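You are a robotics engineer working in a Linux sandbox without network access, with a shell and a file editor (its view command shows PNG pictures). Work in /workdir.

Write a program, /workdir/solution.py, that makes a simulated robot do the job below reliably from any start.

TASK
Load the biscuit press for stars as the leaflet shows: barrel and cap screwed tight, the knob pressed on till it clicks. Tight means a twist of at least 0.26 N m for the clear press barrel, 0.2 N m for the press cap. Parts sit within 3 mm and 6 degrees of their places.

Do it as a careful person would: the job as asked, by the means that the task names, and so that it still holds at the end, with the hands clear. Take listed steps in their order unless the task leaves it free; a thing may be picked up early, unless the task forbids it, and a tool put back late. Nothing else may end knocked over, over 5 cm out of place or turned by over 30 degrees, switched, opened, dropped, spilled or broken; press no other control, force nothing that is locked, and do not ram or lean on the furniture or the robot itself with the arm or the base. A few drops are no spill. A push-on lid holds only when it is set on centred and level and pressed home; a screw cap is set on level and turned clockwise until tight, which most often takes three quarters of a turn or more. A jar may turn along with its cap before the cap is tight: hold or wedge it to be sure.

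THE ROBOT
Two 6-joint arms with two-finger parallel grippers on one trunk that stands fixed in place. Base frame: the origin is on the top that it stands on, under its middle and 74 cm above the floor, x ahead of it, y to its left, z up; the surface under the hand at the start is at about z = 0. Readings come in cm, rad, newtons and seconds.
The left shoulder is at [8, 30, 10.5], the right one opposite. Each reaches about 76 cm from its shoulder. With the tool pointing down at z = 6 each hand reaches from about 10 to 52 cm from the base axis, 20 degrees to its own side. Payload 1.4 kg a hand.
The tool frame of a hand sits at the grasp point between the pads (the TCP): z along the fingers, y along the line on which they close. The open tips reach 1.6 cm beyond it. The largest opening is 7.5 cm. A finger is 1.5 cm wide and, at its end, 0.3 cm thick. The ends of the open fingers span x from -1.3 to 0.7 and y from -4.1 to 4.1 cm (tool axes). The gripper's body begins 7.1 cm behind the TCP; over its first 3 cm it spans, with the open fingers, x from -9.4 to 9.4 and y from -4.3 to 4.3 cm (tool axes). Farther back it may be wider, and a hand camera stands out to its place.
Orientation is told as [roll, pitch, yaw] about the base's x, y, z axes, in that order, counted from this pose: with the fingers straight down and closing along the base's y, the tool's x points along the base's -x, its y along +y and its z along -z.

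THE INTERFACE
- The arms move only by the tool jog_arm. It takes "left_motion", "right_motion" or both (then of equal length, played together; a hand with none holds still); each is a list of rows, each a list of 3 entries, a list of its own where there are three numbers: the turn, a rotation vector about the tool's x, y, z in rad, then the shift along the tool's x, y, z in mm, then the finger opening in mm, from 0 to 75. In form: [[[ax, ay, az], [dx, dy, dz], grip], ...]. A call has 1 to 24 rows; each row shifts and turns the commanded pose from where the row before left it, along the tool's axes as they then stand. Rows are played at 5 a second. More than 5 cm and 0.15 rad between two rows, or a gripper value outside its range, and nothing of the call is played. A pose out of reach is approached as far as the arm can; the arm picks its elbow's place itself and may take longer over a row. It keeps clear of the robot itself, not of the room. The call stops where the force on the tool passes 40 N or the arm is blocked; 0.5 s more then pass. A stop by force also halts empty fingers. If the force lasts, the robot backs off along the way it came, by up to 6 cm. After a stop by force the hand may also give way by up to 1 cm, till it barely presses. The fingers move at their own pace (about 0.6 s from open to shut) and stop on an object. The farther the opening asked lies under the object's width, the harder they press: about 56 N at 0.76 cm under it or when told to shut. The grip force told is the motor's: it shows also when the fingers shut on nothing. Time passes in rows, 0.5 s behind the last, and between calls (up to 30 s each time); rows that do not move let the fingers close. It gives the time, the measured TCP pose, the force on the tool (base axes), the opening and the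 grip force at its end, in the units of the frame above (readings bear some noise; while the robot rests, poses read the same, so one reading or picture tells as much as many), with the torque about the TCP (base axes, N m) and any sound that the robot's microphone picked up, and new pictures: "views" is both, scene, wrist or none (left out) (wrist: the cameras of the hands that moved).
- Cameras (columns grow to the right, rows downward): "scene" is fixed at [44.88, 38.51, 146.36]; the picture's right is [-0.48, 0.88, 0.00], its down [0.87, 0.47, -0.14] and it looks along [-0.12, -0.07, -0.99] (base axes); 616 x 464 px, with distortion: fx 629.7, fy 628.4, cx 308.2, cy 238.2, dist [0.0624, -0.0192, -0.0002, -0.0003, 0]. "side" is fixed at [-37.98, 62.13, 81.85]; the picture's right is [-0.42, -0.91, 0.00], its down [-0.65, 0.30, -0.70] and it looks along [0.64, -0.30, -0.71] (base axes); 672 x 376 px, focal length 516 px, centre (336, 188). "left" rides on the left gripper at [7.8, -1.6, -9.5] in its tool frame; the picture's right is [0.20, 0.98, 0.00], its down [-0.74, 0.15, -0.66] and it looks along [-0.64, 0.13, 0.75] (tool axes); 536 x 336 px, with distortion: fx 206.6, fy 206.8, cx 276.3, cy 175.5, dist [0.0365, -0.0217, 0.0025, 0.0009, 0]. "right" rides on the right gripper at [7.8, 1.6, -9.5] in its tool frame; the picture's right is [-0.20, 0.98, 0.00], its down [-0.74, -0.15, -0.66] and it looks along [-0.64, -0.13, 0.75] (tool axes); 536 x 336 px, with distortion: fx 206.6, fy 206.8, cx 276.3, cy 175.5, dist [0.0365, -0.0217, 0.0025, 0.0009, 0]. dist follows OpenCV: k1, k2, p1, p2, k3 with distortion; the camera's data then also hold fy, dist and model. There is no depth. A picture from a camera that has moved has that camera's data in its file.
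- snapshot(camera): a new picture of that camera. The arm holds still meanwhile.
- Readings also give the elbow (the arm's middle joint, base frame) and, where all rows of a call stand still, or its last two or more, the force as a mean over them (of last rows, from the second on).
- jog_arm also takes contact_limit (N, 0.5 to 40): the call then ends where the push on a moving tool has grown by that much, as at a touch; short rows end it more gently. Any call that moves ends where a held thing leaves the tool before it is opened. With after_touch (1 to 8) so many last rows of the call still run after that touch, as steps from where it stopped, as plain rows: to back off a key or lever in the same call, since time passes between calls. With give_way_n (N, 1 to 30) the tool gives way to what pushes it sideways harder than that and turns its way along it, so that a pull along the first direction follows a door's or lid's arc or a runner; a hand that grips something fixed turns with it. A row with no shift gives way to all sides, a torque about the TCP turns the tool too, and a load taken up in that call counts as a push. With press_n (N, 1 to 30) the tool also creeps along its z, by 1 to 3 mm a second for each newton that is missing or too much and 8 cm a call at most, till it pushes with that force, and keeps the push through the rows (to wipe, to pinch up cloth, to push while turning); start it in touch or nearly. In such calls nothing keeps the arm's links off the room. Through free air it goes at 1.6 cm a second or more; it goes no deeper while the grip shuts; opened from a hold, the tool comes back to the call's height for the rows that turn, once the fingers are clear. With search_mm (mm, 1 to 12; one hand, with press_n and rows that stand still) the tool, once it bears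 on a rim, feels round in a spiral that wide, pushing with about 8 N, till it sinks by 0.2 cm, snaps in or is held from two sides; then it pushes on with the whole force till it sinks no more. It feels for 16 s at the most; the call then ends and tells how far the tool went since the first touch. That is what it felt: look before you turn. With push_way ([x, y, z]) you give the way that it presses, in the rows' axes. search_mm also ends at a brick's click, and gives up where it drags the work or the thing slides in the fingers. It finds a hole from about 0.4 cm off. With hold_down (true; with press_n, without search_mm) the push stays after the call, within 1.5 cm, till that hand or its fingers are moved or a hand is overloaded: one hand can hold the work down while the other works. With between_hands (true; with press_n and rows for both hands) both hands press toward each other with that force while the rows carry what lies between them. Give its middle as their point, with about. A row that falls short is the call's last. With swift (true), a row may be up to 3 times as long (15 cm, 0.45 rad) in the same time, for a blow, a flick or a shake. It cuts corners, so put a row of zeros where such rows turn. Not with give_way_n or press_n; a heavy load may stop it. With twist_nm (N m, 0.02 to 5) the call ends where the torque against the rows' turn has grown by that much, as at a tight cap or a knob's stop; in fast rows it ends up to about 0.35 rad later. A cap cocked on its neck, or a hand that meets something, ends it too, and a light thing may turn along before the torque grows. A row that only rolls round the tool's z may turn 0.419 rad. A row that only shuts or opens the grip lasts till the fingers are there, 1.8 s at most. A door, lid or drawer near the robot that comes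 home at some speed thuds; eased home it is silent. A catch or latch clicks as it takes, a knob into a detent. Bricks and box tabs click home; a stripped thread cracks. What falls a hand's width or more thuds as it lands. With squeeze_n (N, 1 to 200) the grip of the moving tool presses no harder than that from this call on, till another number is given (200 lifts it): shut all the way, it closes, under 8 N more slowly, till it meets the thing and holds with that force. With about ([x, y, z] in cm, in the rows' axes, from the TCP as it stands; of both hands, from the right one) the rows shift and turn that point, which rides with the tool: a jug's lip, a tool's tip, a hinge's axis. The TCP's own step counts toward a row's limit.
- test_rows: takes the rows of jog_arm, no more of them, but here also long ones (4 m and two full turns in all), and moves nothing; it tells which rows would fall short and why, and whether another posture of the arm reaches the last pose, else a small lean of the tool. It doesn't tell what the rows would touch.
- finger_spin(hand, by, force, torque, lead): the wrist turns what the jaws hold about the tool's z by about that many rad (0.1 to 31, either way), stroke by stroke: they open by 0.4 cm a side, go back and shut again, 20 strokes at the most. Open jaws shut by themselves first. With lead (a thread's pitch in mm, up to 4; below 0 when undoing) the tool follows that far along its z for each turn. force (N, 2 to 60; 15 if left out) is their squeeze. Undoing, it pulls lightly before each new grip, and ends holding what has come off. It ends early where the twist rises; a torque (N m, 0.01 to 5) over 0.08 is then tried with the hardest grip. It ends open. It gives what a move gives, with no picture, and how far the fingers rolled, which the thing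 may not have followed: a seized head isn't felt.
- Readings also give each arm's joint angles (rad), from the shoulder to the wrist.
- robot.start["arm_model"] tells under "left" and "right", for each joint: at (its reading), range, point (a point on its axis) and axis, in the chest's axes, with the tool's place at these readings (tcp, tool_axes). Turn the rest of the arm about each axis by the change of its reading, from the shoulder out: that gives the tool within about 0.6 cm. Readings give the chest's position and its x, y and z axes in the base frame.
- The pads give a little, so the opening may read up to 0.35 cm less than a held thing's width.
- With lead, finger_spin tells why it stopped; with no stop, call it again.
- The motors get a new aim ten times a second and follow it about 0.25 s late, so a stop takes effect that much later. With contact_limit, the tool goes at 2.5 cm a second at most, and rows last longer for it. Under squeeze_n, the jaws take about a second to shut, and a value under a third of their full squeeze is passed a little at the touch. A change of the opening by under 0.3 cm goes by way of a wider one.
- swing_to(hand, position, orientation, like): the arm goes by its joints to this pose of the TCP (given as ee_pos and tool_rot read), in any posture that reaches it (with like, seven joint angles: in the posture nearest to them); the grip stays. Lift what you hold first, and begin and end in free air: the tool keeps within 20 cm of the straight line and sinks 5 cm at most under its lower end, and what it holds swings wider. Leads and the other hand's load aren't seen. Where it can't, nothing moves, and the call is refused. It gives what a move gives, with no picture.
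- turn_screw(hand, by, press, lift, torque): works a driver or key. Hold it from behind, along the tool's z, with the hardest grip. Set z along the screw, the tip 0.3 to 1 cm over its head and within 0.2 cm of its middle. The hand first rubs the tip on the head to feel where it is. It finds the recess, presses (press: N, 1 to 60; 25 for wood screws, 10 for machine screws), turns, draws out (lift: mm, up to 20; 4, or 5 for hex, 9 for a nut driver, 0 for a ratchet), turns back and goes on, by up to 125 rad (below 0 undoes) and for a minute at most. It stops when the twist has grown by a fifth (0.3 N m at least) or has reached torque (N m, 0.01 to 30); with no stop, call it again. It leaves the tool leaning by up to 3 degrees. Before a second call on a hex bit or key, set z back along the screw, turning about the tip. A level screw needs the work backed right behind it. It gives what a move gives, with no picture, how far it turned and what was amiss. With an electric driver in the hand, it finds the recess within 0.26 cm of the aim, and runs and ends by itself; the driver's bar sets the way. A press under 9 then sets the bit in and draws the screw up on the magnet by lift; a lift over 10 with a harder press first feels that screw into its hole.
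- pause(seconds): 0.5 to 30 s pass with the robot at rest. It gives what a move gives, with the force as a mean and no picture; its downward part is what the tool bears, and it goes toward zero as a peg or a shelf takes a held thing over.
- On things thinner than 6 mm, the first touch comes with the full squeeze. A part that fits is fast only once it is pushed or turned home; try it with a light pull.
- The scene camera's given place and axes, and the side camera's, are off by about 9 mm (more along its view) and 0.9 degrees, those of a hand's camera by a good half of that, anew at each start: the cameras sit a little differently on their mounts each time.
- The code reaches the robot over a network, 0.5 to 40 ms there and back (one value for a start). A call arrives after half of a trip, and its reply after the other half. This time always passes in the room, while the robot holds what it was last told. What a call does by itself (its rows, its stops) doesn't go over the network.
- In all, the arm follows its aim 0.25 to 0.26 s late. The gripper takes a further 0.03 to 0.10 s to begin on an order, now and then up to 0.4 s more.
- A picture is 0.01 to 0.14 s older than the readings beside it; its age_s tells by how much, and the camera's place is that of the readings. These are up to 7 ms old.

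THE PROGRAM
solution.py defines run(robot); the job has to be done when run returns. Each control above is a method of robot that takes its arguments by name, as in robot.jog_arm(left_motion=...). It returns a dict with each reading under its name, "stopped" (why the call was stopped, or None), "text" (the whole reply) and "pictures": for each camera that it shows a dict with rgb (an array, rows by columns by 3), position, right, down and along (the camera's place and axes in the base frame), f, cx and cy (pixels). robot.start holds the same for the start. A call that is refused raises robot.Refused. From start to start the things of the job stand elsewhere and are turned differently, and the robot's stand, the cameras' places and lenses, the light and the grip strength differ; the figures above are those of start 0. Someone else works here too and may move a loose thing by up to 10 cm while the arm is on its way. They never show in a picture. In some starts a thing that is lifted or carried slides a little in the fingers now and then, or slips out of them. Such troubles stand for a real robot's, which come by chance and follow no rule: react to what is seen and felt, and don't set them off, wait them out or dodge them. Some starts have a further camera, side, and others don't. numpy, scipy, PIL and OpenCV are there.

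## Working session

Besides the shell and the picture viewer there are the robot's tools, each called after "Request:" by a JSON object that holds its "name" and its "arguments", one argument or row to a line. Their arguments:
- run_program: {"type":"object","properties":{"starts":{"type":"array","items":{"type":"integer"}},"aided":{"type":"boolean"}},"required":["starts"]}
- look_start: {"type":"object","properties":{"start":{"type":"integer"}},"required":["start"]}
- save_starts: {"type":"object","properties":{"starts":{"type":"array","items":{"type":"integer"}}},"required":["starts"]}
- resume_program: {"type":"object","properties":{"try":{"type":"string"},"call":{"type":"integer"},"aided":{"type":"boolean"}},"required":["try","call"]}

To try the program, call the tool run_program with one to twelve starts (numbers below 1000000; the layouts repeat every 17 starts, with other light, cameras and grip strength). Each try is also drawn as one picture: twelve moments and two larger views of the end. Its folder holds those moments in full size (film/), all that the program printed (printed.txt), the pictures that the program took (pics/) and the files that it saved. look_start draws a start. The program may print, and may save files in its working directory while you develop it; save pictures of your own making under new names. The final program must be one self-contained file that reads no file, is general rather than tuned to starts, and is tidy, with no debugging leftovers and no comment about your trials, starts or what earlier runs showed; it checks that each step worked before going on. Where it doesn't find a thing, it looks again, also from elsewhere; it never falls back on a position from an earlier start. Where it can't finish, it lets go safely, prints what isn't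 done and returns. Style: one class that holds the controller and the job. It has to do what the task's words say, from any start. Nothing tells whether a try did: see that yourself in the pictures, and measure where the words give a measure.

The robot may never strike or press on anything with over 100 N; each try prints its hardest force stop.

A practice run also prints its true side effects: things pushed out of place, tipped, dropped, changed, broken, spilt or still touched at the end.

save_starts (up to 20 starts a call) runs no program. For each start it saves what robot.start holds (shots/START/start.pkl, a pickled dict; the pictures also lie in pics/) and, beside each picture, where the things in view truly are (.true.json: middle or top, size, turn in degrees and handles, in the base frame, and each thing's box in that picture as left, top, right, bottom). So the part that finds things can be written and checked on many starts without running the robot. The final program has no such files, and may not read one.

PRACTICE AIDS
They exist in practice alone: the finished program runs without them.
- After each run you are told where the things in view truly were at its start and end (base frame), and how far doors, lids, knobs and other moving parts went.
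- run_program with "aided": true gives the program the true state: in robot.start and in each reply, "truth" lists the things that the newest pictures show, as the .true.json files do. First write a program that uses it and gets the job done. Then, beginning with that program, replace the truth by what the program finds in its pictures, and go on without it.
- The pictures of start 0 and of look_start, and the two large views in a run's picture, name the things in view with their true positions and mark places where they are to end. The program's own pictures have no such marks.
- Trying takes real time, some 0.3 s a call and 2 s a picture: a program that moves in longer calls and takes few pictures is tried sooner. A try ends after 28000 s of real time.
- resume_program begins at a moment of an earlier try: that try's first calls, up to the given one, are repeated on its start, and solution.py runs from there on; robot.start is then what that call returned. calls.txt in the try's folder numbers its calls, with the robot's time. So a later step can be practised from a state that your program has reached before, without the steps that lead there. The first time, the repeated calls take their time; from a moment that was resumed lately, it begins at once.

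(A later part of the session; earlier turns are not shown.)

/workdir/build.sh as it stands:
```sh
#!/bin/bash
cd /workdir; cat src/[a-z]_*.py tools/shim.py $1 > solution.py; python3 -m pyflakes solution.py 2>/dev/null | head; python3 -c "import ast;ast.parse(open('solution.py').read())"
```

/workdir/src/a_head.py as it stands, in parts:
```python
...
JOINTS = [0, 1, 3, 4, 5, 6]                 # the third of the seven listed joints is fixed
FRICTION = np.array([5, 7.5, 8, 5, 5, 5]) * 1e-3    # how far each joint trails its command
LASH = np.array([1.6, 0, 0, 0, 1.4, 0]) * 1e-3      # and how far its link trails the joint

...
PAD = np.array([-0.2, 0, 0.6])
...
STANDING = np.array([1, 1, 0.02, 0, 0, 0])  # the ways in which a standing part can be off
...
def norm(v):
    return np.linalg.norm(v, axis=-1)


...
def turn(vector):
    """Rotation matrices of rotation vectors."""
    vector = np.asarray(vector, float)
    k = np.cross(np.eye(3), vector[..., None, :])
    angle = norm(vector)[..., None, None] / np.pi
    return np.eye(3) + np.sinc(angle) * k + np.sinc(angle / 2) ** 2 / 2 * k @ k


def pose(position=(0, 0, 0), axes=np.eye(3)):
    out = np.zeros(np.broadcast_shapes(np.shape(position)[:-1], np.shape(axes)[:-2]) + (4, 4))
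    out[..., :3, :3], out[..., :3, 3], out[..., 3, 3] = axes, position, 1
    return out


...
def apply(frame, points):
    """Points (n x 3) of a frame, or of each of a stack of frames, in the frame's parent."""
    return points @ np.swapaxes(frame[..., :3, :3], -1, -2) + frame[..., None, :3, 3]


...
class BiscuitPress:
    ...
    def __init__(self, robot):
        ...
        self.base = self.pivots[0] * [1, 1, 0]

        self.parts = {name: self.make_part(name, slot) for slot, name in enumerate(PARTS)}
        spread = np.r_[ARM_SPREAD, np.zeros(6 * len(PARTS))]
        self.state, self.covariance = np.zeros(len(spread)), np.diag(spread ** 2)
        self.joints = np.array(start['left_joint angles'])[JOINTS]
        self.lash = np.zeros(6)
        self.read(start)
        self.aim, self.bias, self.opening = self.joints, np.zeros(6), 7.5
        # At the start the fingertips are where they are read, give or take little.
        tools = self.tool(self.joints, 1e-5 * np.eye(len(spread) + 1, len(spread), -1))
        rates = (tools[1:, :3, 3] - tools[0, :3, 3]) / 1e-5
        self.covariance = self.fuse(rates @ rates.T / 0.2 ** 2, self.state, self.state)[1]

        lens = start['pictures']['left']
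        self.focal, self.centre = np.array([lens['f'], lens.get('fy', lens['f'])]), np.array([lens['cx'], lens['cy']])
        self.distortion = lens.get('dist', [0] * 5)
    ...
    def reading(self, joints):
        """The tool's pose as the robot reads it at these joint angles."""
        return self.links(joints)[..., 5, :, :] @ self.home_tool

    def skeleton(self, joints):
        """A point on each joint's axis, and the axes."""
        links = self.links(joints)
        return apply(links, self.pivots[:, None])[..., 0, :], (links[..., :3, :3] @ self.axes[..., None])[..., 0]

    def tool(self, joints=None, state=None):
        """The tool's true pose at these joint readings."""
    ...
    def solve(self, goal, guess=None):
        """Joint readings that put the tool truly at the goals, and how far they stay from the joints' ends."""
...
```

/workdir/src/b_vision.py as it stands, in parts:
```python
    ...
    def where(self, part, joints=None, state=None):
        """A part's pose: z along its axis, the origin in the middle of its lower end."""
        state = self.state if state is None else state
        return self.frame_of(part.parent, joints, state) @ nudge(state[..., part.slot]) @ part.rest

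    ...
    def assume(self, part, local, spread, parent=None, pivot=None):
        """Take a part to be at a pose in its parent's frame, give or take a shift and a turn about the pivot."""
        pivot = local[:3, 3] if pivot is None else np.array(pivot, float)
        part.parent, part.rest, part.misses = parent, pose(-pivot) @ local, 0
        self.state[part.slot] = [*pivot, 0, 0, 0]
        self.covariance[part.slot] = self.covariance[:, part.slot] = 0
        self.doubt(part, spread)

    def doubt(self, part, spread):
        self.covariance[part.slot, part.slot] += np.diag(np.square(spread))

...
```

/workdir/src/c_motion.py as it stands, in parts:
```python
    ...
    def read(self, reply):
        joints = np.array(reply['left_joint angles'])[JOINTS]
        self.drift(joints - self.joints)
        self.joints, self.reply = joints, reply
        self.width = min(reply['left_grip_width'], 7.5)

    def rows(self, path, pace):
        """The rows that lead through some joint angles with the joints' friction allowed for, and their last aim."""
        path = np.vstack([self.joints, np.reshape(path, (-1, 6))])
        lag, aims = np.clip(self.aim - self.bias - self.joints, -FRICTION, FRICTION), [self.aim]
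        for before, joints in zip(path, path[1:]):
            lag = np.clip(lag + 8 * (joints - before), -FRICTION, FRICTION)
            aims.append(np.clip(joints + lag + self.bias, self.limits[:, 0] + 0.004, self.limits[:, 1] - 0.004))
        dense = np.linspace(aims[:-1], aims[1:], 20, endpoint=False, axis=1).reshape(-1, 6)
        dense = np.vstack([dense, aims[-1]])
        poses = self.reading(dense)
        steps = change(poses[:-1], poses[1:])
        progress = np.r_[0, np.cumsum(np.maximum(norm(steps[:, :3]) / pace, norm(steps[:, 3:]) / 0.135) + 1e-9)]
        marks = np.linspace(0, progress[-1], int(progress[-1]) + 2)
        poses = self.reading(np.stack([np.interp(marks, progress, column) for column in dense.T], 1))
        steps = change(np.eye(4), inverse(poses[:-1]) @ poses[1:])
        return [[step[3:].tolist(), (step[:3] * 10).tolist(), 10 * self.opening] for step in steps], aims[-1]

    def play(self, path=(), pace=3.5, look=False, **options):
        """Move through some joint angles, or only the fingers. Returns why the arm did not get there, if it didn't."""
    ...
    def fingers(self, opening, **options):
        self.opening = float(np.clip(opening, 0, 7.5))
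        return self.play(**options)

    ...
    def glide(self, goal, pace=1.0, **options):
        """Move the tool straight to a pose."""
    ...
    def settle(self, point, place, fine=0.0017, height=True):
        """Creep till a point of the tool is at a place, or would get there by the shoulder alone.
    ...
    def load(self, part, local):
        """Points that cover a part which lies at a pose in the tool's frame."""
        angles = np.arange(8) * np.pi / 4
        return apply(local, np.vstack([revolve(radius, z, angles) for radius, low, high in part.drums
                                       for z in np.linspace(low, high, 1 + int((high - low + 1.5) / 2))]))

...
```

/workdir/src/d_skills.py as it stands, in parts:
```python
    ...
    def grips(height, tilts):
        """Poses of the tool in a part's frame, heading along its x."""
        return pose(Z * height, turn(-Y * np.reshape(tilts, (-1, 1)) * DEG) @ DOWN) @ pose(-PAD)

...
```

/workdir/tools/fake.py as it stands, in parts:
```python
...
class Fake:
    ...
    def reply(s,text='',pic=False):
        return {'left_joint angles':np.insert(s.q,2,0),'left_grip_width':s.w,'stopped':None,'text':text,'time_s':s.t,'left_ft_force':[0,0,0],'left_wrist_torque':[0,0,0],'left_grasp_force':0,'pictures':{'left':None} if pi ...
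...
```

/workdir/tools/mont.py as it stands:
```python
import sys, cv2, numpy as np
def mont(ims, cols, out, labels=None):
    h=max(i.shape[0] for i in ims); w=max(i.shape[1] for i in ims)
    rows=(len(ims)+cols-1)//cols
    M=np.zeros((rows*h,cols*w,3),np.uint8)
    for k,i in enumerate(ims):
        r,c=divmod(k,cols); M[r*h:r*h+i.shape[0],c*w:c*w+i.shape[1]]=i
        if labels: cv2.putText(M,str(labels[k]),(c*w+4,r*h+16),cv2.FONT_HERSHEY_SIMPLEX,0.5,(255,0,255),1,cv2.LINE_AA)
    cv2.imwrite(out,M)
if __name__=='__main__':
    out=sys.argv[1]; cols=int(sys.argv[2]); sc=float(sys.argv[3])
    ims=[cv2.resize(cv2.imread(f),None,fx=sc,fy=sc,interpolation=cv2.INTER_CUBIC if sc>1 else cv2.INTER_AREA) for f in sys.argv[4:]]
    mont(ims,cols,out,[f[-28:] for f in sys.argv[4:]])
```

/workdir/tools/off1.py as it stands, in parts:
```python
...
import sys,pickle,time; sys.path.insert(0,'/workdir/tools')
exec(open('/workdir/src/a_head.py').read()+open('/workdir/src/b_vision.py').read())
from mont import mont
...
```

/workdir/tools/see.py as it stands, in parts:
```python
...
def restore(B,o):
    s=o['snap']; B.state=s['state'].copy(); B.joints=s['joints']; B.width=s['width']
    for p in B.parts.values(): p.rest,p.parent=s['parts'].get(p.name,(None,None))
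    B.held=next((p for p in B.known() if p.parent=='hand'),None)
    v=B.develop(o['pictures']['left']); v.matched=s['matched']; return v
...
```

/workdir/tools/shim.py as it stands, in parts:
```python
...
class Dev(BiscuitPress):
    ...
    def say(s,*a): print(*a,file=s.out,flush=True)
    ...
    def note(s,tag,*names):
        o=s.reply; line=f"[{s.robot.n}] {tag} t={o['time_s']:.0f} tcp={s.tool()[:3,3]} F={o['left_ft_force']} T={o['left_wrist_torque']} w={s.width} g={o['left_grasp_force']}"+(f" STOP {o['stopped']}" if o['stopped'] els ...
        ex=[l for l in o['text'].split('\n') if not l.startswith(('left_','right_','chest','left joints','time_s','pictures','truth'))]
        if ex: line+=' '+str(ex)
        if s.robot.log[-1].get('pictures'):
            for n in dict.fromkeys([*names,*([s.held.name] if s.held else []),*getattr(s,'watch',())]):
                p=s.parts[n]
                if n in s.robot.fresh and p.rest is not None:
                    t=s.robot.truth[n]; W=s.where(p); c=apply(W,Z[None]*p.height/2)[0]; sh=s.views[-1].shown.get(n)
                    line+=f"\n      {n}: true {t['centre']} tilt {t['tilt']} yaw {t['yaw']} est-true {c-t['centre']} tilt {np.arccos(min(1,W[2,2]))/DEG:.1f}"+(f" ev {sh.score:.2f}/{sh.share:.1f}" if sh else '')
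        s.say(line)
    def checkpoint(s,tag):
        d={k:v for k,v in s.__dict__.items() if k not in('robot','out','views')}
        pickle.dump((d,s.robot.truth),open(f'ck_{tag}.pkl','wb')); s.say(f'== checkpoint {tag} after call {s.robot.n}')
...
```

View /workdir/runs/010_start1/film.png

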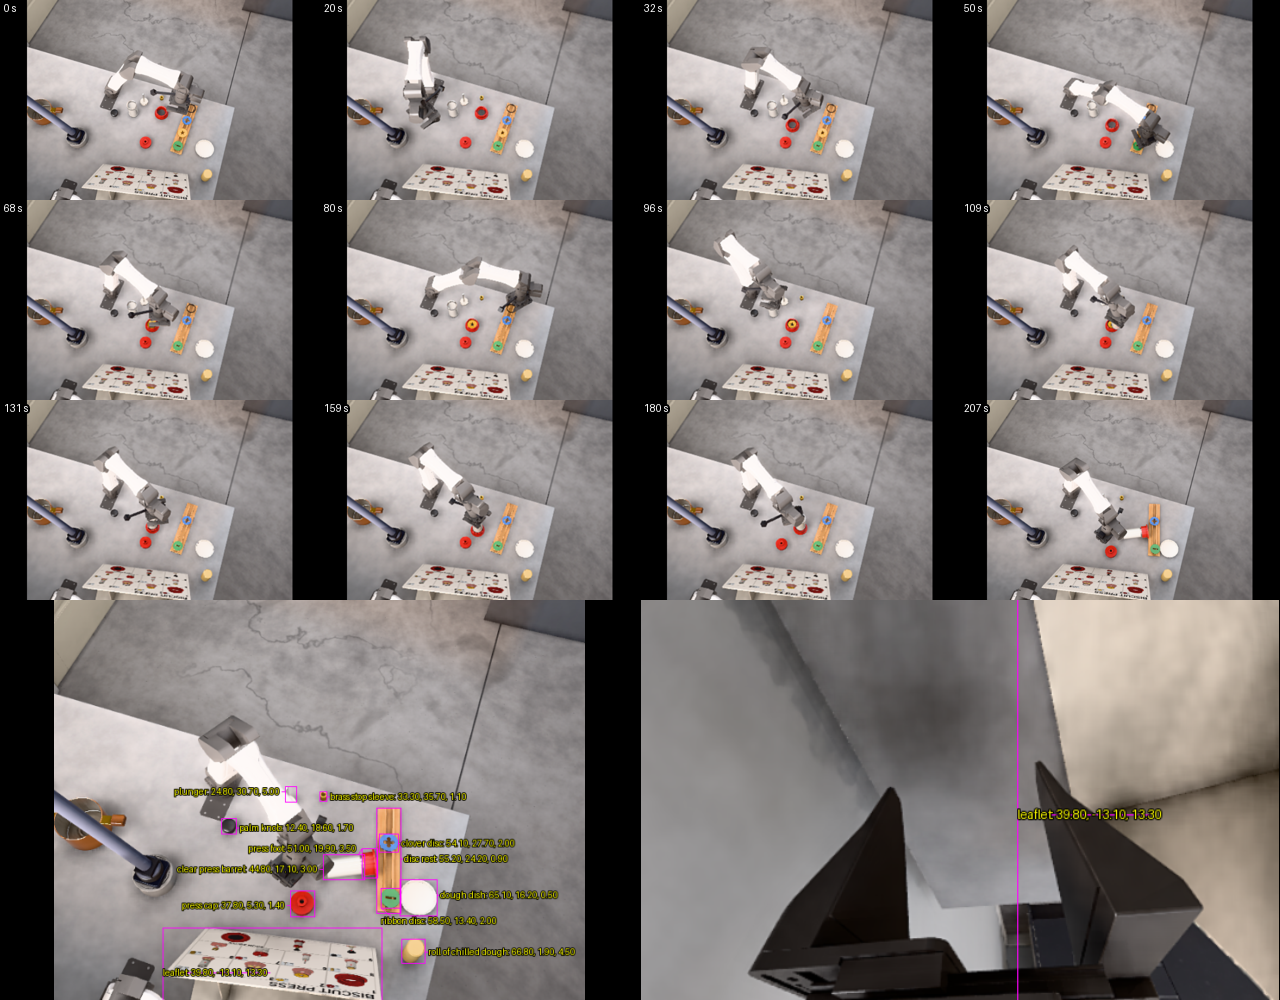

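```bash
cd /workdir; cat tools/fric.py; python3 - <<'EOF'
import pickle
L=pickle.load(open('runs/010_start1/log.pkl','rb'))
for i in (1,13,14,16):
    print(i,L[i]['call'],{k:v for k,v in L[i]['kw'].items() if k!='left_motion'}); print(L[i]['text'][:900]); print([k for k in L[i]])
EOF
```

```text
import sys; sys.path.insert(0,'tools')
from kin import *
import cv2
np.set_printoptions(precision=1,suppress=True,linewidth=200)
W=1500;H=150; im=np.full((H*6*len(sys.argv[1:]),W,3),255,np.uint8)
for n,run in enumerate(sys.argv[1:]):
    L=pickle.load(open(run+'/log.pkl','rb')); a=Arm(L[0]); Q=[];C=[];E=[]
    for o in L[2:]:
        q=np.array(o['left_joint angles'])[J]; qc,_=a.ik(o['cp'],o['cR'],q); Q.append(q); C.append(qc)
        p,R=a.fk(q); E.append(np.r_[p-o['left_ee_pos'],np.degrees(Rot.from_matrix(R@rpy2R(o['left_tool_rot']).T).as_rotvec())])
    Q=np.array(Q)*1000;C=np.array(C)*1000
    print('fk-read mean',np.mean(E,0).round(3).tolist(),'sd',np.std(E,0).round(3).tolist())
    for j in range(6):
        y0=H*(6*n+j)+H//2; m=np.r_[[np.median(C[:75,j])]*75,[np.median(C[75:,j])]*(len(C)-75)]
        for A,col in ((C,(0,0,255)),(Q,(255,0,0))):
            pts=np.c_[np.arange(len(A))*10,y0-(A[:,j]-m)*1.8].astype(np.int32); cv2.polylines(im,[pts],False,col,1,cv2.LINE_AA)
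        cv2.line(im,(0,y0+H//2),(W,y0+H//2),(0,0,0))
        dq=np.diff(Q[:,j]); e=(C-Q)[1:,j]
        print(j,'up',np.percentile(e[dq>3],[10,50,90]) if (dq>3).any() else None,'down',np.percentile(e[dq<-3],[10,50,90]) if (dq<-3).any() else None,'still',np.percentile(e[abs(dq)<=1],[0,100]))
cv2.imwrite('out/m.png',im)
1 jog_arm {}
time_s: 123.9
left_ee_pos: [34.21, 18.11, 12.54]
left_tool_rot: [0.056, -0.357, -2.023]
left_ft_force: [0.9, 0.3, 0.6]
left_mean force: [-0.96, -0.21, 1.64]
left_wrist_torque: [0.0, 0.02, 0.0]
left_grip_width: 7.45
left_grasp_force: 0.0
left_joint angles: [0.34, 0.093, 0.0, 1.709, 1.321, 1.208, -1.669]
left_elbow: [10.44, 28.59, 36.67]
right_ee_pos: [39.68, -29.64, 12.14]
right_tool_rot: [0.005, 0.03, -0.001]
right_ft_force: [0.1, 0.9, -0.1]
right_mean force: [0.01, -0.23, -0.18]
right_wrist_torque: [0.02, 0.0, 0.01]
right_grip_width: 7.52
right_grasp_force: 0.1
right_joint angles: [0.007, 0.457, 0.0, 1.281, 1.433, 1.566, 0.009]
right_elbow: [19.5, -29.95, 34.05]
left joints allow a turn about the tool's z of: [0.349, -3.84]
chest position: [0.0, 0.01, 10.51]
chest axes: [[1.0, 0.0, 0.0], [0.0, 1.0, 0.0], [0.0, 0.0, 1.0]]
['stopped', 'text', 'time_s', 'left_ee_pos', 'left_tool_rot', 'left_ft_force', 'left_mean force', 'left_wrist_torque', 'left_grip_width', 'left_grasp_force', 'left_joint angles', 'left_elbow', "left joints allow a turn about the tool's z of", 'chest position', 'chest axes', 'truth', 'pictures', 'call', 'kw']
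13 jog_arm {'views': 'wrist', 'press_n': 15, 'twist_nm': 0.35, 'push_way': [0.27954604036460423, 0.0194463644614013, 0.9599353364814246]}
time_s: 139.8
left_ee_pos: [33.68, 18.07, 13.88]
left_tool_rot: [-0.018, -0.377, -0.424]
left_ft_force: [-2.3, -0.3, 13.0]
left_wrist_torque: [0.17, 0.02, 0.04]
left_grip_width: 5.06
left_grasp_force: 35.9
left_joint angles: [0.394, -0.068, 0.0, 1.84, 0.995, 1.543, -0.028]
left_elbow: [6.45, 30.06, 36.58]
right_ee_pos: [39.68, -29.64, 12.14]
right_tool_rot: [0.005, 0.03, -0.001]
right_ft_force: [0.1, -0.1, -0.5]
right_wrist_torque: [0.01, 0.01, -0.02]
right_grip_width: 7.52
right_grasp_force: 0.1
right_joint angles: [0.007, 0.457, 0.0, 1.281, 1.433, 1.566, 0.009]
right_elbow: [19.5, -29.95, 34.05]
left joints allow a turn about the tool's z of: [2.094, -2.094]
chest position: [0.0, 0.01, 10.51]
chest axes: [[1.0, 0.0, 0.0002], [0.0, 1.0, 0.0001], [-0.0002, -0.0001, 1.0]]
['stopped', 'text', 'time_s', 'left_ee_pos', 'left_tool_rot', 'left_ft_force', 'left_wrist_torque', 'left_grip_width', 'left_grasp_force', 'left_joint angles', 'left_elbow', "left joints allow a turn about the tool's z of", 'chest position', 'chest axes', 'truth', 'pictures', 'call', 'kw', 'snap']
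14 jog_arm {'views': 'wrist', 'press_n': 15, 'twist_nm': 0.35, 'push_way': [0.3160436324600439, 0.021312977140319572, 0.948505234243268]}
time_s: 142.0
left_ee_pos: [34.16, 18.11, 13.75]
left_tool_rot: [0.027, -0.384, -1.222]
left_ft_force: [-3.2, 0.9, 13.0]
left_wrist_torque: [0.04, -0.1, 0.05]
left_grip_width: 5.06
left_grasp_force: 36.0
left_joint angles: [0.354, -0.016, 0.0, 1.785, 1.096, 1.299, -0.824]
left_elbow: [7.42, 29.4, 37.04]
right_ee_pos: [39.68, -29.64, 12.14]
right_tool_rot: [0.005, 0.03, -0.001]
right_ft_force: [-0.6, 0.6, 1.1]
right_wrist_torque: [0.06, -0.02, -0.03]
right_grip_width: 7.52
right_grasp_force: 0.0
right_joint angles: [0.007, 0.457, 0.0, 1.281, 1.433, 1.566, 0.009]
right_elbow: [19.5, -29.95, 34.05]
left joints allow a turn about the tool's z of: [1.222, -3.142]
chest position: [0.0, 0.01, 10.51]
chest axes: [[1.0, 0.0, 0.0002], [0.0, 1.0, 0.0001], [-0.0002, -0.0001, 1.0]]
['stopped', 'text', 'time_s', 'left_ee_pos', 'left_tool_rot', 'left_ft_force', 'left_wrist_torque', 'left_grip_width', 'left_grasp_force', 'left_joint angles', 'left_elbow', "left joints allow a turn about the tool's z of", 'chest position', 'chest axes', 'truth', 'pictures', 'call', 'kw', 'snap']
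16 jog_arm {}
time_s: 145.2
left_ee_pos: [34.78, 17.71, 10.89]
left_tool_rot: [0.005, -0.358, -2.023]
left_ft_force: [0.4, -0.1, 0.1]
left_mean force: [-0.63, 0.49, 4.27]
left_wrist_torque: [-0.01, 0.01, 0.0]
left_grip_width: 7.5
left_grasp_force: 0.1
left_joint angles: [0.349, 0.166, 0.0, 1.691, 1.318, 1.215, -1.677]
left_elbow: [11.82, 27.96, 36.7]
right_ee_pos: [39.68, -29.64, 12.14]
right_tool_rot: [0.005, 0.03, -0.001]
right_ft_force: [-0.2, -0.6, -0.4]
right_mean force: [0.02, 0.17, -0.25]
right_wrist_torque: [-0.04, 0.0, 0.0]
right_grip_width: 7.52
right_grasp_force: 0.1
right_joint angles: [0.007, 0.457, 0.0, 1.281, 1.433, 1.566, 0.009]
right_elbow: [19.5, -29.95, 34.05]
left joints allow a turn about the tool's z of: [0.349, -3.84]
chest position: [0.0, 0.01, 10.51]
chest axes: [[1.0, 0.0, 0.0], [0.0, 1.0, 0.0], [0.0, 0.0, 1.0]]
['stopped', 'text', 'time_s', 'left_ee_pos', 'left_tool_rot', 'left_ft_force', 'left_mean force', 'left_wrist_torque', 'left_grip_width', 'left_grasp_force', 'left_joint angles', 'left_elbow', "left joints allow a turn about the tool's z of", 'chest position', 'chest axes', 'truth', 'pictures', 'call', 'kw']
```

```bash
cd /workdir; cat > tools/stiff.py <<'EOF'
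import sys; sys.path.insert(0,'/workdir/tools')
from see import *
np.set_printoptions(precision=2,suppress=True,linewidth=200)
def chain(run):
    L,B=load(run); B.covariance*=0
    C=B.reading(B.joints); out=[]
    for i,o in enumerate(L):
        if o['call']!='jog_arm' or 'left_motion' not in o['kw']: continue
        for r,d,g in o['kw']['left_motion']: C=C@pose(np.array(d)/10,turn(r))
        q=np.array(o['left_joint angles'])[JOINTS]
        if o['stopped'] or 'out of reach' in o['text'] or 'press_n' in o['kw']: break
        qc,room=B.solve(C,q); pts,ax=B.skeleton(q); p=B.reading(q)[:3,3]
        F=np.array(o['left_ft_force']); T=np.array(o['left_wrist_torque'])
        tau=-(np.cross(ax,(p-pts)/100)@F+ax@T)
        out.append((i,qc-q,tau,F,T))
    return out
if __name__=='__main__':
    A=sum([chain(r) for r in sys.argv[1:]],[])
    E=np.array([a[1] for a in A]); Tau=np.array([a[2] for a in A])
    print(len(A),'mean e',E.mean(0)*1000)
    for j in range(6):
        k=np.polyfit(Tau[:,j],E[:,j],1); print(j,'mrad/Nm',k[0]*1000,'off',k[1]*1000,'res',np.std(E[:,j]-np.polyval(k,Tau[:,j]))*1000,'tau range',Tau[:,j].min(),Tau[:,j].max())
    for a in A:
        if norm(a[3])>4: print(a[0],a[1]*1000,a[2],a[3],a[4])
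EOF
python3 tools/stiff.py runs/009_start1 runs/008_start1; grep -n "contact\|stiff" exp*.py | head
```

```text
180 mean e [ 1.51  0.46  2.12 -4.37  0.61  1.1 ]
0 mrad/Nm 3.025985194285759 off 1.5442394284556702 res 3.49393230407237 tau range -0.4531855627171839 0.6466466146245001
1 mrad/Nm 9.957162323700247 off -0.3708892201507369 res 9.299724964833562 tau range -0.7906424084709601 4.198377265962065
2 mrad/Nm 12.390681282498724 off 1.1605537610631316 res 6.632357999819408 tau range -1.2724660760976592 3.821566563682227
3 mrad/Nm -4.055935847807466 off -4.46279731091178 res 10.3340535566513 tau range -1.1455765877143993 0.840406171159285
4 mrad/Nm 3.5030625086714435 off 0.5964719997790016 res 4.320119311689622 tau range -0.28164322087416893 0.24175030223046043
5 mrad/Nm 13.92804143527772 off 1.1306678738674891 res 4.508301027189641 tau range -0.16210922841363823 0.12933543385780316
24 [ -0.36  27.21  37.24 -52.43  -3.94   2.56] [ 0.08  3.11  3.01 -0.05  0.11 -0.01] [-0.2  0.3 12.8] [0.04 0.11 0.02]
25 [  3.72  49.36  49.12 -75.04   0.96   8.88] [ 0.18  4.2   3.82 -0.28  0.15  0.03] [-1.2  1.1 17.5] [0.   0.16 0.01]
26 [  1.72  16.36  19.11 -35.03   0.96   5.88] [ 0.3   1.7   1.54 -0.05 -0.06  0.06] [0.  1.3 6.9] [-0.06  0.02 -0.03]
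99 [  1.99  23.03  28.69 -33.59   1.52   0.59] [ 0.15  2.27  2.07 -0.04  0.01 -0.  ] [-1.   1.   8.3] [-0.08  0.09 -0.01]
27 [  2.34  12.03  15.72 -20.1    2.81   7.85] [ 0.03  1.17  1.29  0.07 -0.13  0.02] [ 0.5 -0.1  5. ] [0.21 0.04 0.  ]
65 [  2.34  13.08 -16.84  11.9   -1.11  -0.16] [-0.1  -0.58 -1.27 -1.15 -0.02  0.13] [-4.7 -0.7 -0.9] [-0.01  0.01  0.  ]
107 [  7.22   4.66  12.4  -16.46   3.69   4.28] [ 0.08  1.14  1.42  0.16 -0.1   0.05] [0.5 0.2 5. ] [ 0.08  0.07 -0.02]
108 [  7.89  20.88  29.33 -33.45   6.01  -1.46] [-0.1   2.2   2.5   0.2  -0.02 -0.  ] [-0.3 -0.3  9.1] [0.1  0.04 0.01]
109 [  4.9   38.67  30.34 -32.46   2.82  -0.84] [-0.2   2.92  2.51 -0.41  0.01  0.01] [-3.5  0.7 11.4] [ 0.11 -0.01  0.  ]
110 [  3.23  47.47  41.37 -37.44  -4.51   3.53] [-0.34  3.53  3.17 -0.37  0.12 -0.07] [-4.1  0.2 13.9] [0.11 0.02 0.05]
```

```bash
cd /workdir; python3 - <<'EOF'
import re
a=open('src/a_head.py').read()
a=a.replace("LASH = np","STIFFNESS = np.array([80, 80, 80, 10, 10, 10]) * 100     # N cm for each rad that a joint is held off its aim\nLASH = np",1)
a=a.replace("self.aim, self.bias, self.opening = self.joints, np.zeros(6), 7.5","self.aim, self.bias, self.opening, self.push = self.joints, np.zeros(6), 7.5, 0",1)
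open('src/a_head.py','w').write(a)
c=open('src/c_motion.py').read()
c=c.replace('''    def rows(self, path, pace):
        """The rows that lead through some joint angles with the joints' friction allowed for, and their last aim."""
        path = np.vstack([self.joints, np.reshape(path, (-1, 6))])
        lag, aims = np.clip(self.aim - self.bias - self.joints, -FRICTION, FRICTION), [self.aim]
        for before, joints in zip(path, path[1:]):
            lag = np.clip(lag + 8 * (joints - before), -FRICTION, FRICTION)
            aims.append(np.clip(joints + lag + self.bias, self.limits[:, 0] + 0.004, self.limits[:, 1] - 0.004))
''','''    def strain(self, joints):
        """How far the joints' aim has to lie beyond them for the pads to push straight down."""
        pivots, axes = self.skeleton(joints)
        return np.cross(axes, apply(self.tool(joints), PAD[None]) - pivots) @ -Z * self.push / STIFFNESS

    def rows(self, path, pace):
        """The rows that lead through some joint angles with the joints' friction allowed for, and their last aim."""
        path = np.vstack([self.joints, np.reshape(path, (-1, 6))])
        lag, aims = np.clip(self.aim - self.bias - self.joints, -FRICTION, FRICTION), [self.aim]
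        for before, joints in zip(path, path[1:]):
            lag = np.clip(lag + 8 * (joints - before), -FRICTION, FRICTION)
            aim = joints + lag + self.bias + self.strain(joints)
            aims.append(np.clip(aim, self.limits[:, 0] + 0.004, self.limits[:, 1] - 0.004))
''')
open('src/c_motion.py','w').write(c)
EOF
cat > exp6.py <<'EOF'
SEED=False
def arc(d,angle,T,c):
    a=np.linspace(0,angle,2+int(abs(angle)/0.1))
    q,room=d.solve(pose(c,turn(a[:,None]*Z))@pose(-c)@T,d.joints); ok=np.cumprod(room>0.06).astype(bool)
    return q[ok]
def info(d,tag):
    d.note(tag,'barrel'); d.say('      e',(d.aim-d.strain(d.joints)-d.bias-d.joints)*1000,'q',d.joints)
def screw(d,push,step,n):
    T=d.tool(); c=apply(T,PAD[None])[0]
    d.push=push; d.bias*=0; d.play([d.joints],pace=1); info(d,'pushed')
    path=arc(d,-4.5,T,c)
    for k in range(step,min(len(path),n*step+1),step):
        d.play(path[k-step+1:k+1],look=(k//step)%2==0); info(d,'turn')
        if d.reply['left_wrist_torque'][2]>0.6: break
    d.push=0; d.play([d.joints],pace=1); info(d,'eased')
def experiment(d):
    d.restore('/workdir/runs/009_start1/ck_down.pkl'); d.views=[]; d.push=0
    foot,bar=d.parts['foot'],d.parts['barrel']
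    d.fingers(0,squeeze_n=50)
    screw(d,15,4,4)
    for rnd in range(2):
        d.held=None; d.assume(bar,pose(Z*2.95),[.05,.05,.2,.01,.01,0],'foot'); d.doubt(foot,0.5*STANDING)
        d.fingers(7.5,look=True); info(d,'open')
        grip=d.grips(9.9,[15])[0]
        d.play(arc(d,4,d.tool(),d.where(foot)[:3,3]),look=True); info(d,'back')
        T=d.tool(); now=np.arctan2(*(-T[1::-1,0]))
        goal=lambda: pose(d.where(bar)[:3,3],turn(Z*now))@grip
        d.glide(goal(),look=True); d.settle(PAD,apply(goal(),PAD[None])[0],fine=0.002)
        d.fingers(0,squeeze_n=50,look=True); info(d,'gripped')
        d.checkpoint(f'g{rnd}')
        screw(d,15,3,20)
EOF
./build.sh exp6.py
```

```text
(no output)
```

Request:
{"name": "resume_program", "arguments": {
  "try": "009_start1",
  "call": 99,
  "aided": true
}}

```text
start 1: the program ran to its end; ended at 188 s after 48 calls; force stops 0; side effects: dp barrel is still touched; picture: runs/011_start1/film.png
truly, at the start (base frame, cm): press foot middle [36.0, 27.3, 1.6], turned -130.0 degrees; star disc middle [50.0, 19.6, 2.0], turned 178.0 degrees; sealing ring middle [50.5, 34.3, 2.0], turned 178.0 degrees; roll of chilled dough middle [66.8, 1.9, 4.5], turned -164.0 degrees; plunger middle [24.8, 30.7, 5.0], turned -170.0 degrees; brass stop sleeve middle [33.3, 35.7, 1.1], turned -46.0 degrees; clear press barrel middle [21.7, 22.5, 5.5], turned -151.0 degrees; press cap middle [33.5, 8.9, 1.4], turned 53.0 degrees; palm knob middle [12.4, 18.6, 1.7], turned -52.0 degrees; clover disc middle [50.3, 26.9, 2.0], turned 178.0 degrees; disc rest middle [50.2, 23.3, 0.9], turned 88.0 degrees; leaflet middle [39.8, -13.1, 13.3], turned -168.0 degrees; ribbon disc middle [49.8, 12.2, 2.0], turned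 178.0 degrees; dough dish middle [63.0, 15.5, 0.5], turned -180.0 degrees
truly, at the end (base frame, cm): press foot middle [33.5, 19.0, 1.6], turned -135.0 degrees; star disc middle [33.5, 19.0, 1.8], turned -113.0 degrees; sealing ring middle [33.5, 19.0, 2.2], turned 123.0 degrees; roll of chilled dough middle [66.8, 1.9, 4.5], turned -164.0 degrees; plunger middle [24.8, 30.7, 5.0], turned -170.0 degrees; brass stop sleeve middle [33.3, 35.7, 1.1], turned -46.0 degrees; clear press barrel middle [33.5, 19.0, 8.2], turned 22.0 degrees; press cap middle [33.5, 8.9, 1.4], turned 53.0 degrees; palm knob middle [12.4, 18.6, 1.7], turned -52.0 degrees; leaflet middle [39.8, -13.1, 13.3], turned -168.0 degrees; ribbon disc middle [49.8, 12.2, 2.0], turned 178.0 degrees; disc rest middle [50.1, 23.3, 0.9], turned 88.0 degrees; clover disc middle [50.3, 26.9, 2.0], turned 178.0 degrees; dough dish middle [63.0, 15.5, 0.5], turned -180.0 degrees
```

```bash
cd /workdir; cat $(ls -dt runs/*|head -1)/dev.txt | cut -c1-150 | sed 's/est-true/d/; s/  */ /g'
```

```text
[2] pushed t=120 tcp=[32.92 19.2 13.18] F=[-1.2, 0.0, 16.8] T=[-0.2, -0.1, 0.0] w=5.07 g=50.7
 e [ 3.99 3.69 8.39 -6.84 4.83 1.17] q [ 0.4 -0.06 1.84 1.03 1.57 -0.01]
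[3] turn t=121 tcp=[33. 19.43 13.15] F=[-0.5, -0.8, 12.8] T=[0.0, -0.21, 0.04] w=5.07 g=50.4
 e [-0.78 -6.19 4.4 -4.19 -3.9 -5.38] q [ 0.38 -0.04 1.82 1.06 1.45 -0.39]
[4] turn t=122 tcp=[33.23 19.43 13.28] F=[-1.2, 0.1, 12.6] T=[-0.04, -0.17, 0.06] w=5.07 g=50.7
 barrel: true [33.5, 19.0, 8.5] tilt 0 yaw 145.0 d [-0.13 0.15 -0.08] tilt 0.2 ev 0.73/0.8
 foot: true [33.5, 19.0, 1.6] tilt 0 yaw -133.0 d [-0.1 0.14 -0. ] tilt 0.0 ev 0.60/0.7
 e [ -4.74 -5.13 1.76 -4.77 -8.86 -10.89] q [ 0.38 -0.03 1.8 1.11 1.36 -0.78]
[5] turn t=123 tcp=[33.24 19.55 13.12] F=[-1.0, 0.7, 12.6] T=[-0.06, -0.37, 0.03] w=5.07 g=50.9
 e [-0.86 -4.98 2.03 -0.81 -5.1 -1.18] q [ 0.36 0.01 1.76 1.21 1.29 -1.19]
[6] turn t=125 tcp=[33.58 19.49 13.34] F=[-1.3, -0.2, 11.6] T=[-0.12, -0.29, 0.01] w=5.07 g=50.3
 barrel: true [33.5, 19.0, 8.5] tilt 0 yaw 99.0 d [-0.05 0.18 -0.01] tilt 0.5 ev 0.55/0.8
 foot: true [33.5, 19.0, 1.6] tilt 0 yaw -133.0 d [-0.1 0.14 -0. ] tilt 0.0 ev 0.60/0.7
 e [-2.94 -7.19 1.91 -4.46 -7.96 0.25] q [ 0.36 0.05 1.71 1.32 1.26 -1.61]
[7] eased t=126 tcp=[33.64 19.53 13.48] F=[-1.1, 0.5, 2.1] T=[-0.02, -0.15, 0.0] w=5.07 g=50.6
 e [ 0.06 9.5 13. 3. 0.86 4.31] q [ 0.36 0.05 1.71 1.32 1.26 -1.61]
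[8] open t=127 tcp=[33.45 19.56 13.24] F=[0.0, -0.5, 0.4] T=[0.01, -0.03, -0.02] w=7.46 g=0.1
 barrel: true [33.5, 19.0, 8.4] tilt 0 yaw 99.0 d [-0.04 -0.13 -0.06] tilt 0.5 ev 0.70/1.0
 foot: true [33.5, 19.0, 1.6] tilt 0 yaw -133.0 d [-0.11 0.11 -0.01] tilt 0.0 ev 0.65/0.7
 e [-1.94 7.5 10. 2. 0.86 4.31] q [ 0.36 0.05 1.71 1.33 1.26 -1.61]
[10] back t=134 tcp=[33.47 18.63 13.21] F=[-0.3, 0.7, -0.4] T=[0.02, -0.03, -0.01] w=7.46 g=0.1
 barrel: true [33.5, 19.0, 8.4] tilt 0 yaw 99.0 d [-0.07 -0. 0.09] tilt 0.5 ev 0.50/1.0
 foot: true [33.5, 19.0, 1.6] tilt 0 yaw -133.0 d [-0.13 0.13 -0. ] tilt 0.0 ev 0.48/0.7
 e [-3.66 10.91 -8.77 4.26 -5.85 9.83] q [0.42 0.09 1.67 1.45 1.8 1.97]
[13] gripped t=138 tcp=[33.35 18.65 13.53] F=[0.7, 0.0, 0.0] T=[-0.02, 0.02, 0.03] w=5.04 g=51.5
 barrel: true [33.4, 19.0, 8.5] tilt 0 yaw 99.0 d [0.01 0. 0.01] tilt 0.5 ev 0.49/0.9
 foot: true [33.5, 19.0, 1.6] tilt 0 yaw -133.0 d [-0.13 0.13 -0. ] tilt 0.0 ev 0.51/0.7
 e [ 0.35 -5.5 -2.16 -2.13 -4. -1.57] q [0.41 0.09 1.66 1.46 1.78 1.96]
== checkpoint g0 after call 13
[14] pushed t=139 tcp=[33.24 18.57 13.35] F=[-0.4, -1.1, 11.7] T=[0.16, -0.08, -0.01] w=5.04 g=51.5
 e [ 2.35 -9.36 -6.93 2.9 -1.61 4.95] q [0.41 0.09 1.66 1.45 1.78 1.95]
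[15] turn t=140 tcp=[33.07 18.65 13.36] F=[0.2, 0.8, 12.4] T=[0.09, -0.16, 0.03] w=5.04 g=52.1
 e [ 6.44 -8.35 2.52 -1.42 7.33 -7.31] q [0.41 0.07 1.69 1.38 1.8 1.66]
[16] turn t=141 tcp=[33.14 18.64 13.62] F=[0.6, -0.2, 12.5] T=[0.02, -0.36, 0.04] w=5.04 g=51.5
 barrel: true [33.4, 18.9, 8.4] tilt 0 yaw 66.0 d [-0.02 0.09 0.12] tilt 0.4 ev 0.55/0.9
 foot: true [33.4, 18.9, 1.6] tilt 0 yaw -133.0 d [-0.06 0.21 -0.01] tilt 0.0 ev 0.49/0.7
 e [ 2.94 -10.64 3.34 -7.67 0.9 -14.45] q [0.41 0.04 1.71 1.31 1.8 1.36]
[17] turn t=143 tcp=[32.92 18.83 13.36] F=[-0.2, 0.0, 12.7] T=[-0.03, -0.4, 0.05] w=5.04 g=51.7
 e [ -1.63 -7.9 1.11 -1.41 -3.17 -13.31] q [0.41 0.02 1.74 1.23 1.78 1.06]
[18] turn t=144 tcp=[32.89 18.84 13.59] F=[-0.7, -0.3, 12.1] T=[-0.1, -0.27, 0.04] w=5.04 g=51.4
 barrel: true [33.4, 18.9, 8.4] tilt 0 yaw 32.0 d [-0.06 0.09 0.11] tilt 0.4 ev 0.55/0.9
 foot: true [33.4, 18.9, 1.6] tilt 0 yaw -133.0 d [-0.09 0.21 -0.02] tilt 0.0 ev 0.51/0.7
 e [-1.59 -9.87 3.19 -5.29 -2.65 -9.54] q [ 0.41 -0. 1.77 1.16 1.74 0.76]
[19] turn t=145 tcp=[32.8 19.01 13.41] F=[-0.1, 0.9, 12.3] T=[-0.11, -0.31, 0.04] w=5.04 g=51.8
 e [ 1.29 -12.07 6.55 -7.02 1.34 -8.55] q [ 0.4 -0.02 1.78 1.11 1.68 0.46]
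[20] turn t=147 tcp=[32.99 19.11 13.5 ] F=[-0.5, 0.0, 11.6] T=[-0.07, -0.14, 0.08] w=5.04 g=52.0
 barrel: true [33.4, 18.9, 8.4] tilt 0 yaw -1.0 d [-0.07 0.1 0.09] tilt 0.4 ev 0.64/0.9
 foot: true [33.4, 18.9, 1.6] tilt 0 yaw -133.0 d [-0.1 0.21 -0.02] tilt 0.0 ev 0.65/0.7
 e [ -0.88 -9.53 1.83 -10.5 -1.17 -12.13] q [ 0.4 -0.03 1.8 1.08 1.61 0.18]
[21] turn t=148 tcp=[32.93 19.22 13.42] F=[0.1, -0.1, 11.0] T=[-0.09, -0.19, 0.03] w=5.04 g=51.8
 e [ -0.45 -10.97 0.71 -6.03 -1.76 -7.74] q [ 0.4 -0.03 1.8 1.07 1.53 -0.11]
[22] turn t=149 tcp=[33.03 19.38 13.61] F=[-0.8, 0.2, 12.1] T=[-0.02, -0.25, 0.02] w=5.04 g=52.4
 barrel: true [33.4, 18.9, 8.4] tilt 0 yaw -35.0 d [-0.07 0.11 0.08] tilt 0.4 ev 0.61/0.9
 foot: true [33.4, 18.9, 1.6] tilt 0 yaw -133.0 d [-0.1 0.21 -0.02] tilt 0.0 ev 0.62/0.7
 e [ 0.89 -2.12 -7.74 0.29 -5.7 -7.56] q [ 0.39 -0.02 1.79 1.09 1.46 -0.4 ]
[23] turn t=151 tcp=[33. 19.4 13.4] F=[0.2, 0.3, 11.9] T=[-0.07, -0.14, 0.06] w=5.04 g=52.2
 e [-4.54 0.16 -7.7 1.29 -8.95 -8.76] q [ 0.39 -0.01 1.78 1.13 1.4 -0.69]
[24] turn t=152 tcp=[33.26 19.5 13.55] F=[-1.4, 0.8, 11.7] T=[-0.02, -0.34, 0.05] w=5.04 g=52.3
 barrel: true [33.4, 18.9, 8.4] tilt 0 yaw -69.0 d [-0.08 0.12 0.07] tilt 0.4 ev 0.67/0.9
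 foot: true [33.4, 18.9, 1.6] tilt 0 yaw -134.0 d [-0.1 0.21 -0.02] tilt 0.0 ev 0.66/0.7
 e [ -3.43 -3.79 -7.89 0.71 -10.38 -3.35] q [ 0.39 0.01 1.76 1.19 1.35 -0.99]
[25] turn t=153 tcp=[33.28 19.53 13.3 ] F=[-1.8, 0.8, 10.7] T=[-0.03, -0.36, 0.07] w=5.04 g=51.9
 e [ -2.54 -5.12 -4.5 3.95 -13.16 -3.47] q [ 0.39 0.03 1.73 1.26 1.31 -1.29]
[26] turn t=155 tcp=[33.54 19.42 13.54] F=[-0.9, 0.5, 10.4] T=[-0.1, -0.31, 0.01] w=5.04 g=52.3
 barrel: true [33.5, 18.9, 8.4] tilt 1 yaw -102.0 d [-0.18 0.12 0.07] tilt 0.4 ev 0.68/0.9
 foot: true [33.4, 18.9, 1.6] tilt 0 yaw -134.0 d [-0.1 0.21 -0.01] tilt 0.0 ev 0.69/0.7
 e [ 0.15 -5.35 -5.42 1.05 -14.65 -1.94] q [ 0.39 0.06 1.7 1.33 1.3 -1.6 ]
[27] turn t=156 tcp=[33.48 19.36 13.31] F=[-0.8, 0.1, 11.5] T=[-0.13, -0.24, 0.03] w=5.04 g=51.8
 e [ 2.25 1.98 -13. 11.31 -5. -3.05] q [ 0.39 0.08 1.68 1.41 1.31 -1.9 ]
[28] eased t=157 tcp=[33.54 19.36 13.45] F=[2.0, -0.5, 2.4] T=[-0.05, -0.1, 0.04] w=5.04 g=51.7
 e [ 2.25 4.5 18. -2. -7. 2.13] q [ 0.39 0.08 1.67 1.41 1.31 -1.91]
[29] open t=158 tcp=[33.62 19.43 13.42] F=[-0.3, 0.2, 1.6] T=[0.02, 0.02, -0.01] w=7.49 g=0.0
 barrel: true [33.4, 19.0, 8.3] tilt 0 yaw -119.0 d [-0.09 0.14 0.04] tilt 0.1 ev 0.58/1.0
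 foot: true [33.4, 19.0, 1.6] tilt 0 yaw -134.0 d [-0.11 0.12 -0.02] tilt 0.0 ev 0.60/0.7
 e [ 2.25 4.5 16. 0. -7. 0.13] q [ 0.39 0.08 1.68 1.41 1.31 -1.9 ]
[31] back t=166 tcp=[33.17 18.75 13.47] F=[-0.6, 1.2, 0.6] T=[0.01, -0.01, -0.01] w=7.49 g=0.1
 barrel: true [33.4, 19.0, 8.3] tilt 0 yaw -119.0 d [-0.12 0.11 0.01] tilt 0.1 ev 0.61/1.0
 foot: true [33.4, 19.0, 1.6] tilt 0 yaw -134.0 d [-0.12 0.12 -0.02] tilt 0.0 ev 0.53/0.7
 e [ 4.88 4.8 -2.07 -0.81 -4.07 9.87] q [0.4 0.07 1.68 1.43 1.77 1.93]
[33] gripped t=168 tcp=[33.3 18.74 13.35] F=[-0.4, 1.2, 0.6] T=[0.02, -0.04, 0.03] w=5.03 g=51.7
 barrel: true [33.4, 18.9, 8.3] tilt 0 yaw -119.0 d [-0.12 0.21 0.02] tilt 0.0 ev 0.60/0.9
 foot: true [33.4, 19.0, 1.6] tilt 0 yaw -134.0 d [-0.12 0.12 -0.02] tilt 0.0 ev 0.48/0.7
 e [ 2.83 5.19 -0.31 -1.67 0.6 2.22] q [0.41 0.09 1.67 1.44 1.79 1.94]
== checkpoint g1 after call 33
[34] pushed t=170 tcp=[33.25 18.74 13.2 ] F=[-1.0, 0.1, 12.0] T=[-0.07, -0.43, 0.01] w=5.03 g=51.4
 e [ 2.83 -1.71 1.14 -1.93 4.3 1.74] q [0.41 0.09 1.67 1.45 1.79 1.94]
[35] turn t=171 tcp=[33.1 18.65 13.13] F=[-1.1, -0.4, 13.7] T=[0.01, -0.33, 0.02] w=5.03 g=51.7
 e [ 2.27 -10.82 4. -0.64 5.6 -7.02] q [0.41 0.07 1.7 1.36 1.81 1.64]
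[36] turn t=172 tcp=[33.03 18.81 13.34] F=[0.3, -0.5, 13.0] T=[-0.03, -0.3, 0.01] w=5.03 g=52.3
 barrel: true [33.4, 19.0, 8.3] tilt 0 yaw -152.0 d [-0.13 0.1 0.02] tilt 0.0 ev 0.52/0.9
 foot: true [33.4, 19.0, 1.6] tilt 0 yaw -134.0 d [-0.12 0.11 -0.02] tilt 0.0 ev 0.45/0.7
 e [ -1.7 -7.69 1.01 -2.74 -4.01 -15.09] q [0.41 0.04 1.73 1.28 1.81 1.35]
[37] turn t=173 tcp=[32.87 18.87 13.16] F=[-0.4, 0.0, 12.7] T=[-0.16, -0.24, 0.09] w=5.03 g=51.2
 e [ 0.51 -7.99 1.02 -1.51 -2.22 -11.13] q [0.41 0.01 1.76 1.21 1.78 1.04]
[38] turn t=175 tcp=[32.92 18.97 13.35] F=[0.5, 0.0, 13.1] T=[-0.06, -0.07, 0.02] w=5.03 g=51.7
 barrel: true [33.4, 19.0, 8.3] tilt 0 yaw 174.0 d [-0.13 0.1 0.02] tilt 0.0 ev 0.58/0.9
 foot: true [33.4, 19.0, 1.6] tilt 0 yaw -134.0 d [-0.12 0.11 -0.02] tilt 0.0 ev 0.55/0.7
 e [ -0.29 -9.95 2.27 -4.73 -1.78 -13.82] q [ 0.4 -0.01 1.78 1.14 1.74 0.74]
[39] turn t=176 tcp=[32.85 19.1 13.21] F=[1.0, -0.3, 12.8] T=[-0.03, 0.03, 0.05] w=5.03 g=51.9
 e [ 1.39 -9.75 4.09 -3.58 -1.13 -10.79] q [ 0.4 -0.03 1.8 1.09 1.67 0.45]
[40] turn t=177 tcp=[32.96 19.18 13.29] F=[1.3, 0.8, 12.9] T=[-0.18, 0.03, 0.05] w=5.03 g=52.3
 barrel: true [33.4, 19.0, 8.3] tilt 0 yaw 140.0 d [-0.13 0.1 0.02] tilt 0.1 ev 0.59/0.9
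 foot: true [33.4, 19.0, 1.6] tilt 0 yaw -134.0 d [-0.12 0.11 -0.01] tilt 0.0 ev 0.60/0.7
 e [ -0.61 -10.36 3.69 -6.02 -3.95 -10.64] q [ 0.4 -0.04 1.81 1.06 1.6 0.16]
[41] turn t=179 tcp=[32.87 19.31 13.16] F=[0.4, -0.3, 10.4] T=[-0.06, -0.16, 0.07] w=5.03 g=51.8
 e [ 0.08 -10.44 -6.97 1.93 -2.79 -6.93] q [ 0.39 -0.04 1.81 1.06 1.52 -0.13]
[42] turn t=180 tcp=[33.04 19.36 13.32] F=[-0.3, -1.0, 12.8] T=[0.08, -0.26, 0.06] w=5.03 g=52.1
 barrel: true [33.4, 19.0, 8.2] tilt 0 yaw 106.0 d [-0.13 0.1 0.11] tilt 0.1 ev 0.69/0.9
 foot: true [33.4, 19.0, 1.6] tilt 0 yaw -134.0 d [-0.12 0.11 -0.01] tilt 0.0 ev 0.60/0.7
 e [-0.16 -5.71 -3.85 -0.13 -8.63 -5.36] q [ 0.39 -0.02 1.8 1.09 1.46 -0.42]
[43] turn t=181 tcp=[33.01 19.43 13.14] F=[-0.6, 0.2, 13.1] T=[-0.01, -0.34, 0.04] w=5.06 g=51.7
 e [ -3.96 -4.7 -4.26 2.57 -10.82 -4.38] q [ 0.39 -0.01 1.78 1.13 1.39 -0.72]
[44] turn t=183 tcp=[33.23 19.47 13.31] F=[-0.7, -0.9, 11.6] T=[0.11, -0.21, 0.03] w=5.06 g=51.4
 barrel: true [33.4, 19.0, 8.2] tilt 0 yaw 73.0 d [-0.14 0.11 0.11] tilt 0.1 ev 0.68/0.9
 foot: true [33.4, 19.0, 1.6] tilt 0 yaw -135.0 d [-0.12 0.11 -0.01] tilt 0.0 ev 0.58/0.7
 e [ -1.99 -0.08 -10.53 4.91 -8.14 -7.27] q [ 0.38 0.01 1.77 1.18 1.34 -1.01]
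[45] turn t=184 tcp=[33.31 19.55 13.1 ] F=[-0.3, -0.3, 11.9] T=[-0.05, -0.36, 0.1] w=5.06 g=51.8
 e [ -1.56 -5.95 -3.36 5.85 -11.84 -3.9 ] q [ 0.38 0.04 1.74 1.25 1.31 -1.32]
[46] turn t=185 tcp=[33.45 19.42 13.34] F=[-0.6, 0.2, 11.1] T=[-0.16, -0.35, 0.04] w=5.06 g=51.9
 barrel: true [33.5, 19.0, 8.2] tilt 0 yaw 39.0 d [-0.23 0.12 0.1 ] tilt 0.1 ev 0.63/0.9
 foot: true [33.4, 19.0, 1.6] tilt 0 yaw -135.0 d [-0.12 0.11 -0.01] tilt 0.0 ev 0.58/0.7
 e [ 0.16 -3.81 -6.23 5.02 -10.29 -4.2 ] q [ 0.38 0.06 1.71 1.33 1.29 -1.62]
[47] turn t=187 tcp=[33.46 19.37 13.11] F=[-0.8, 0.2, 10.4] T=[-0.14, -0.24, 0.04] w=5.06 g=51.4
 e [ 1.28 0.05 -10.5 10.07 -0.4 -1.11] q [ 0.38 0.08 1.69 1.41 1.3 -1.93]
[48] eased t=188 tcp=[33.5 19.35 13.23] F=[-0.6, -0.1, 2.7] T=[-0.1, -0.07, -0.01] w=5.06 g=51.9
 e [ 1.28 5.5 15. 0. 0.02 -0.18] q [ 0.38 0.08 1.68 1.41 1.3 -1.93]
```

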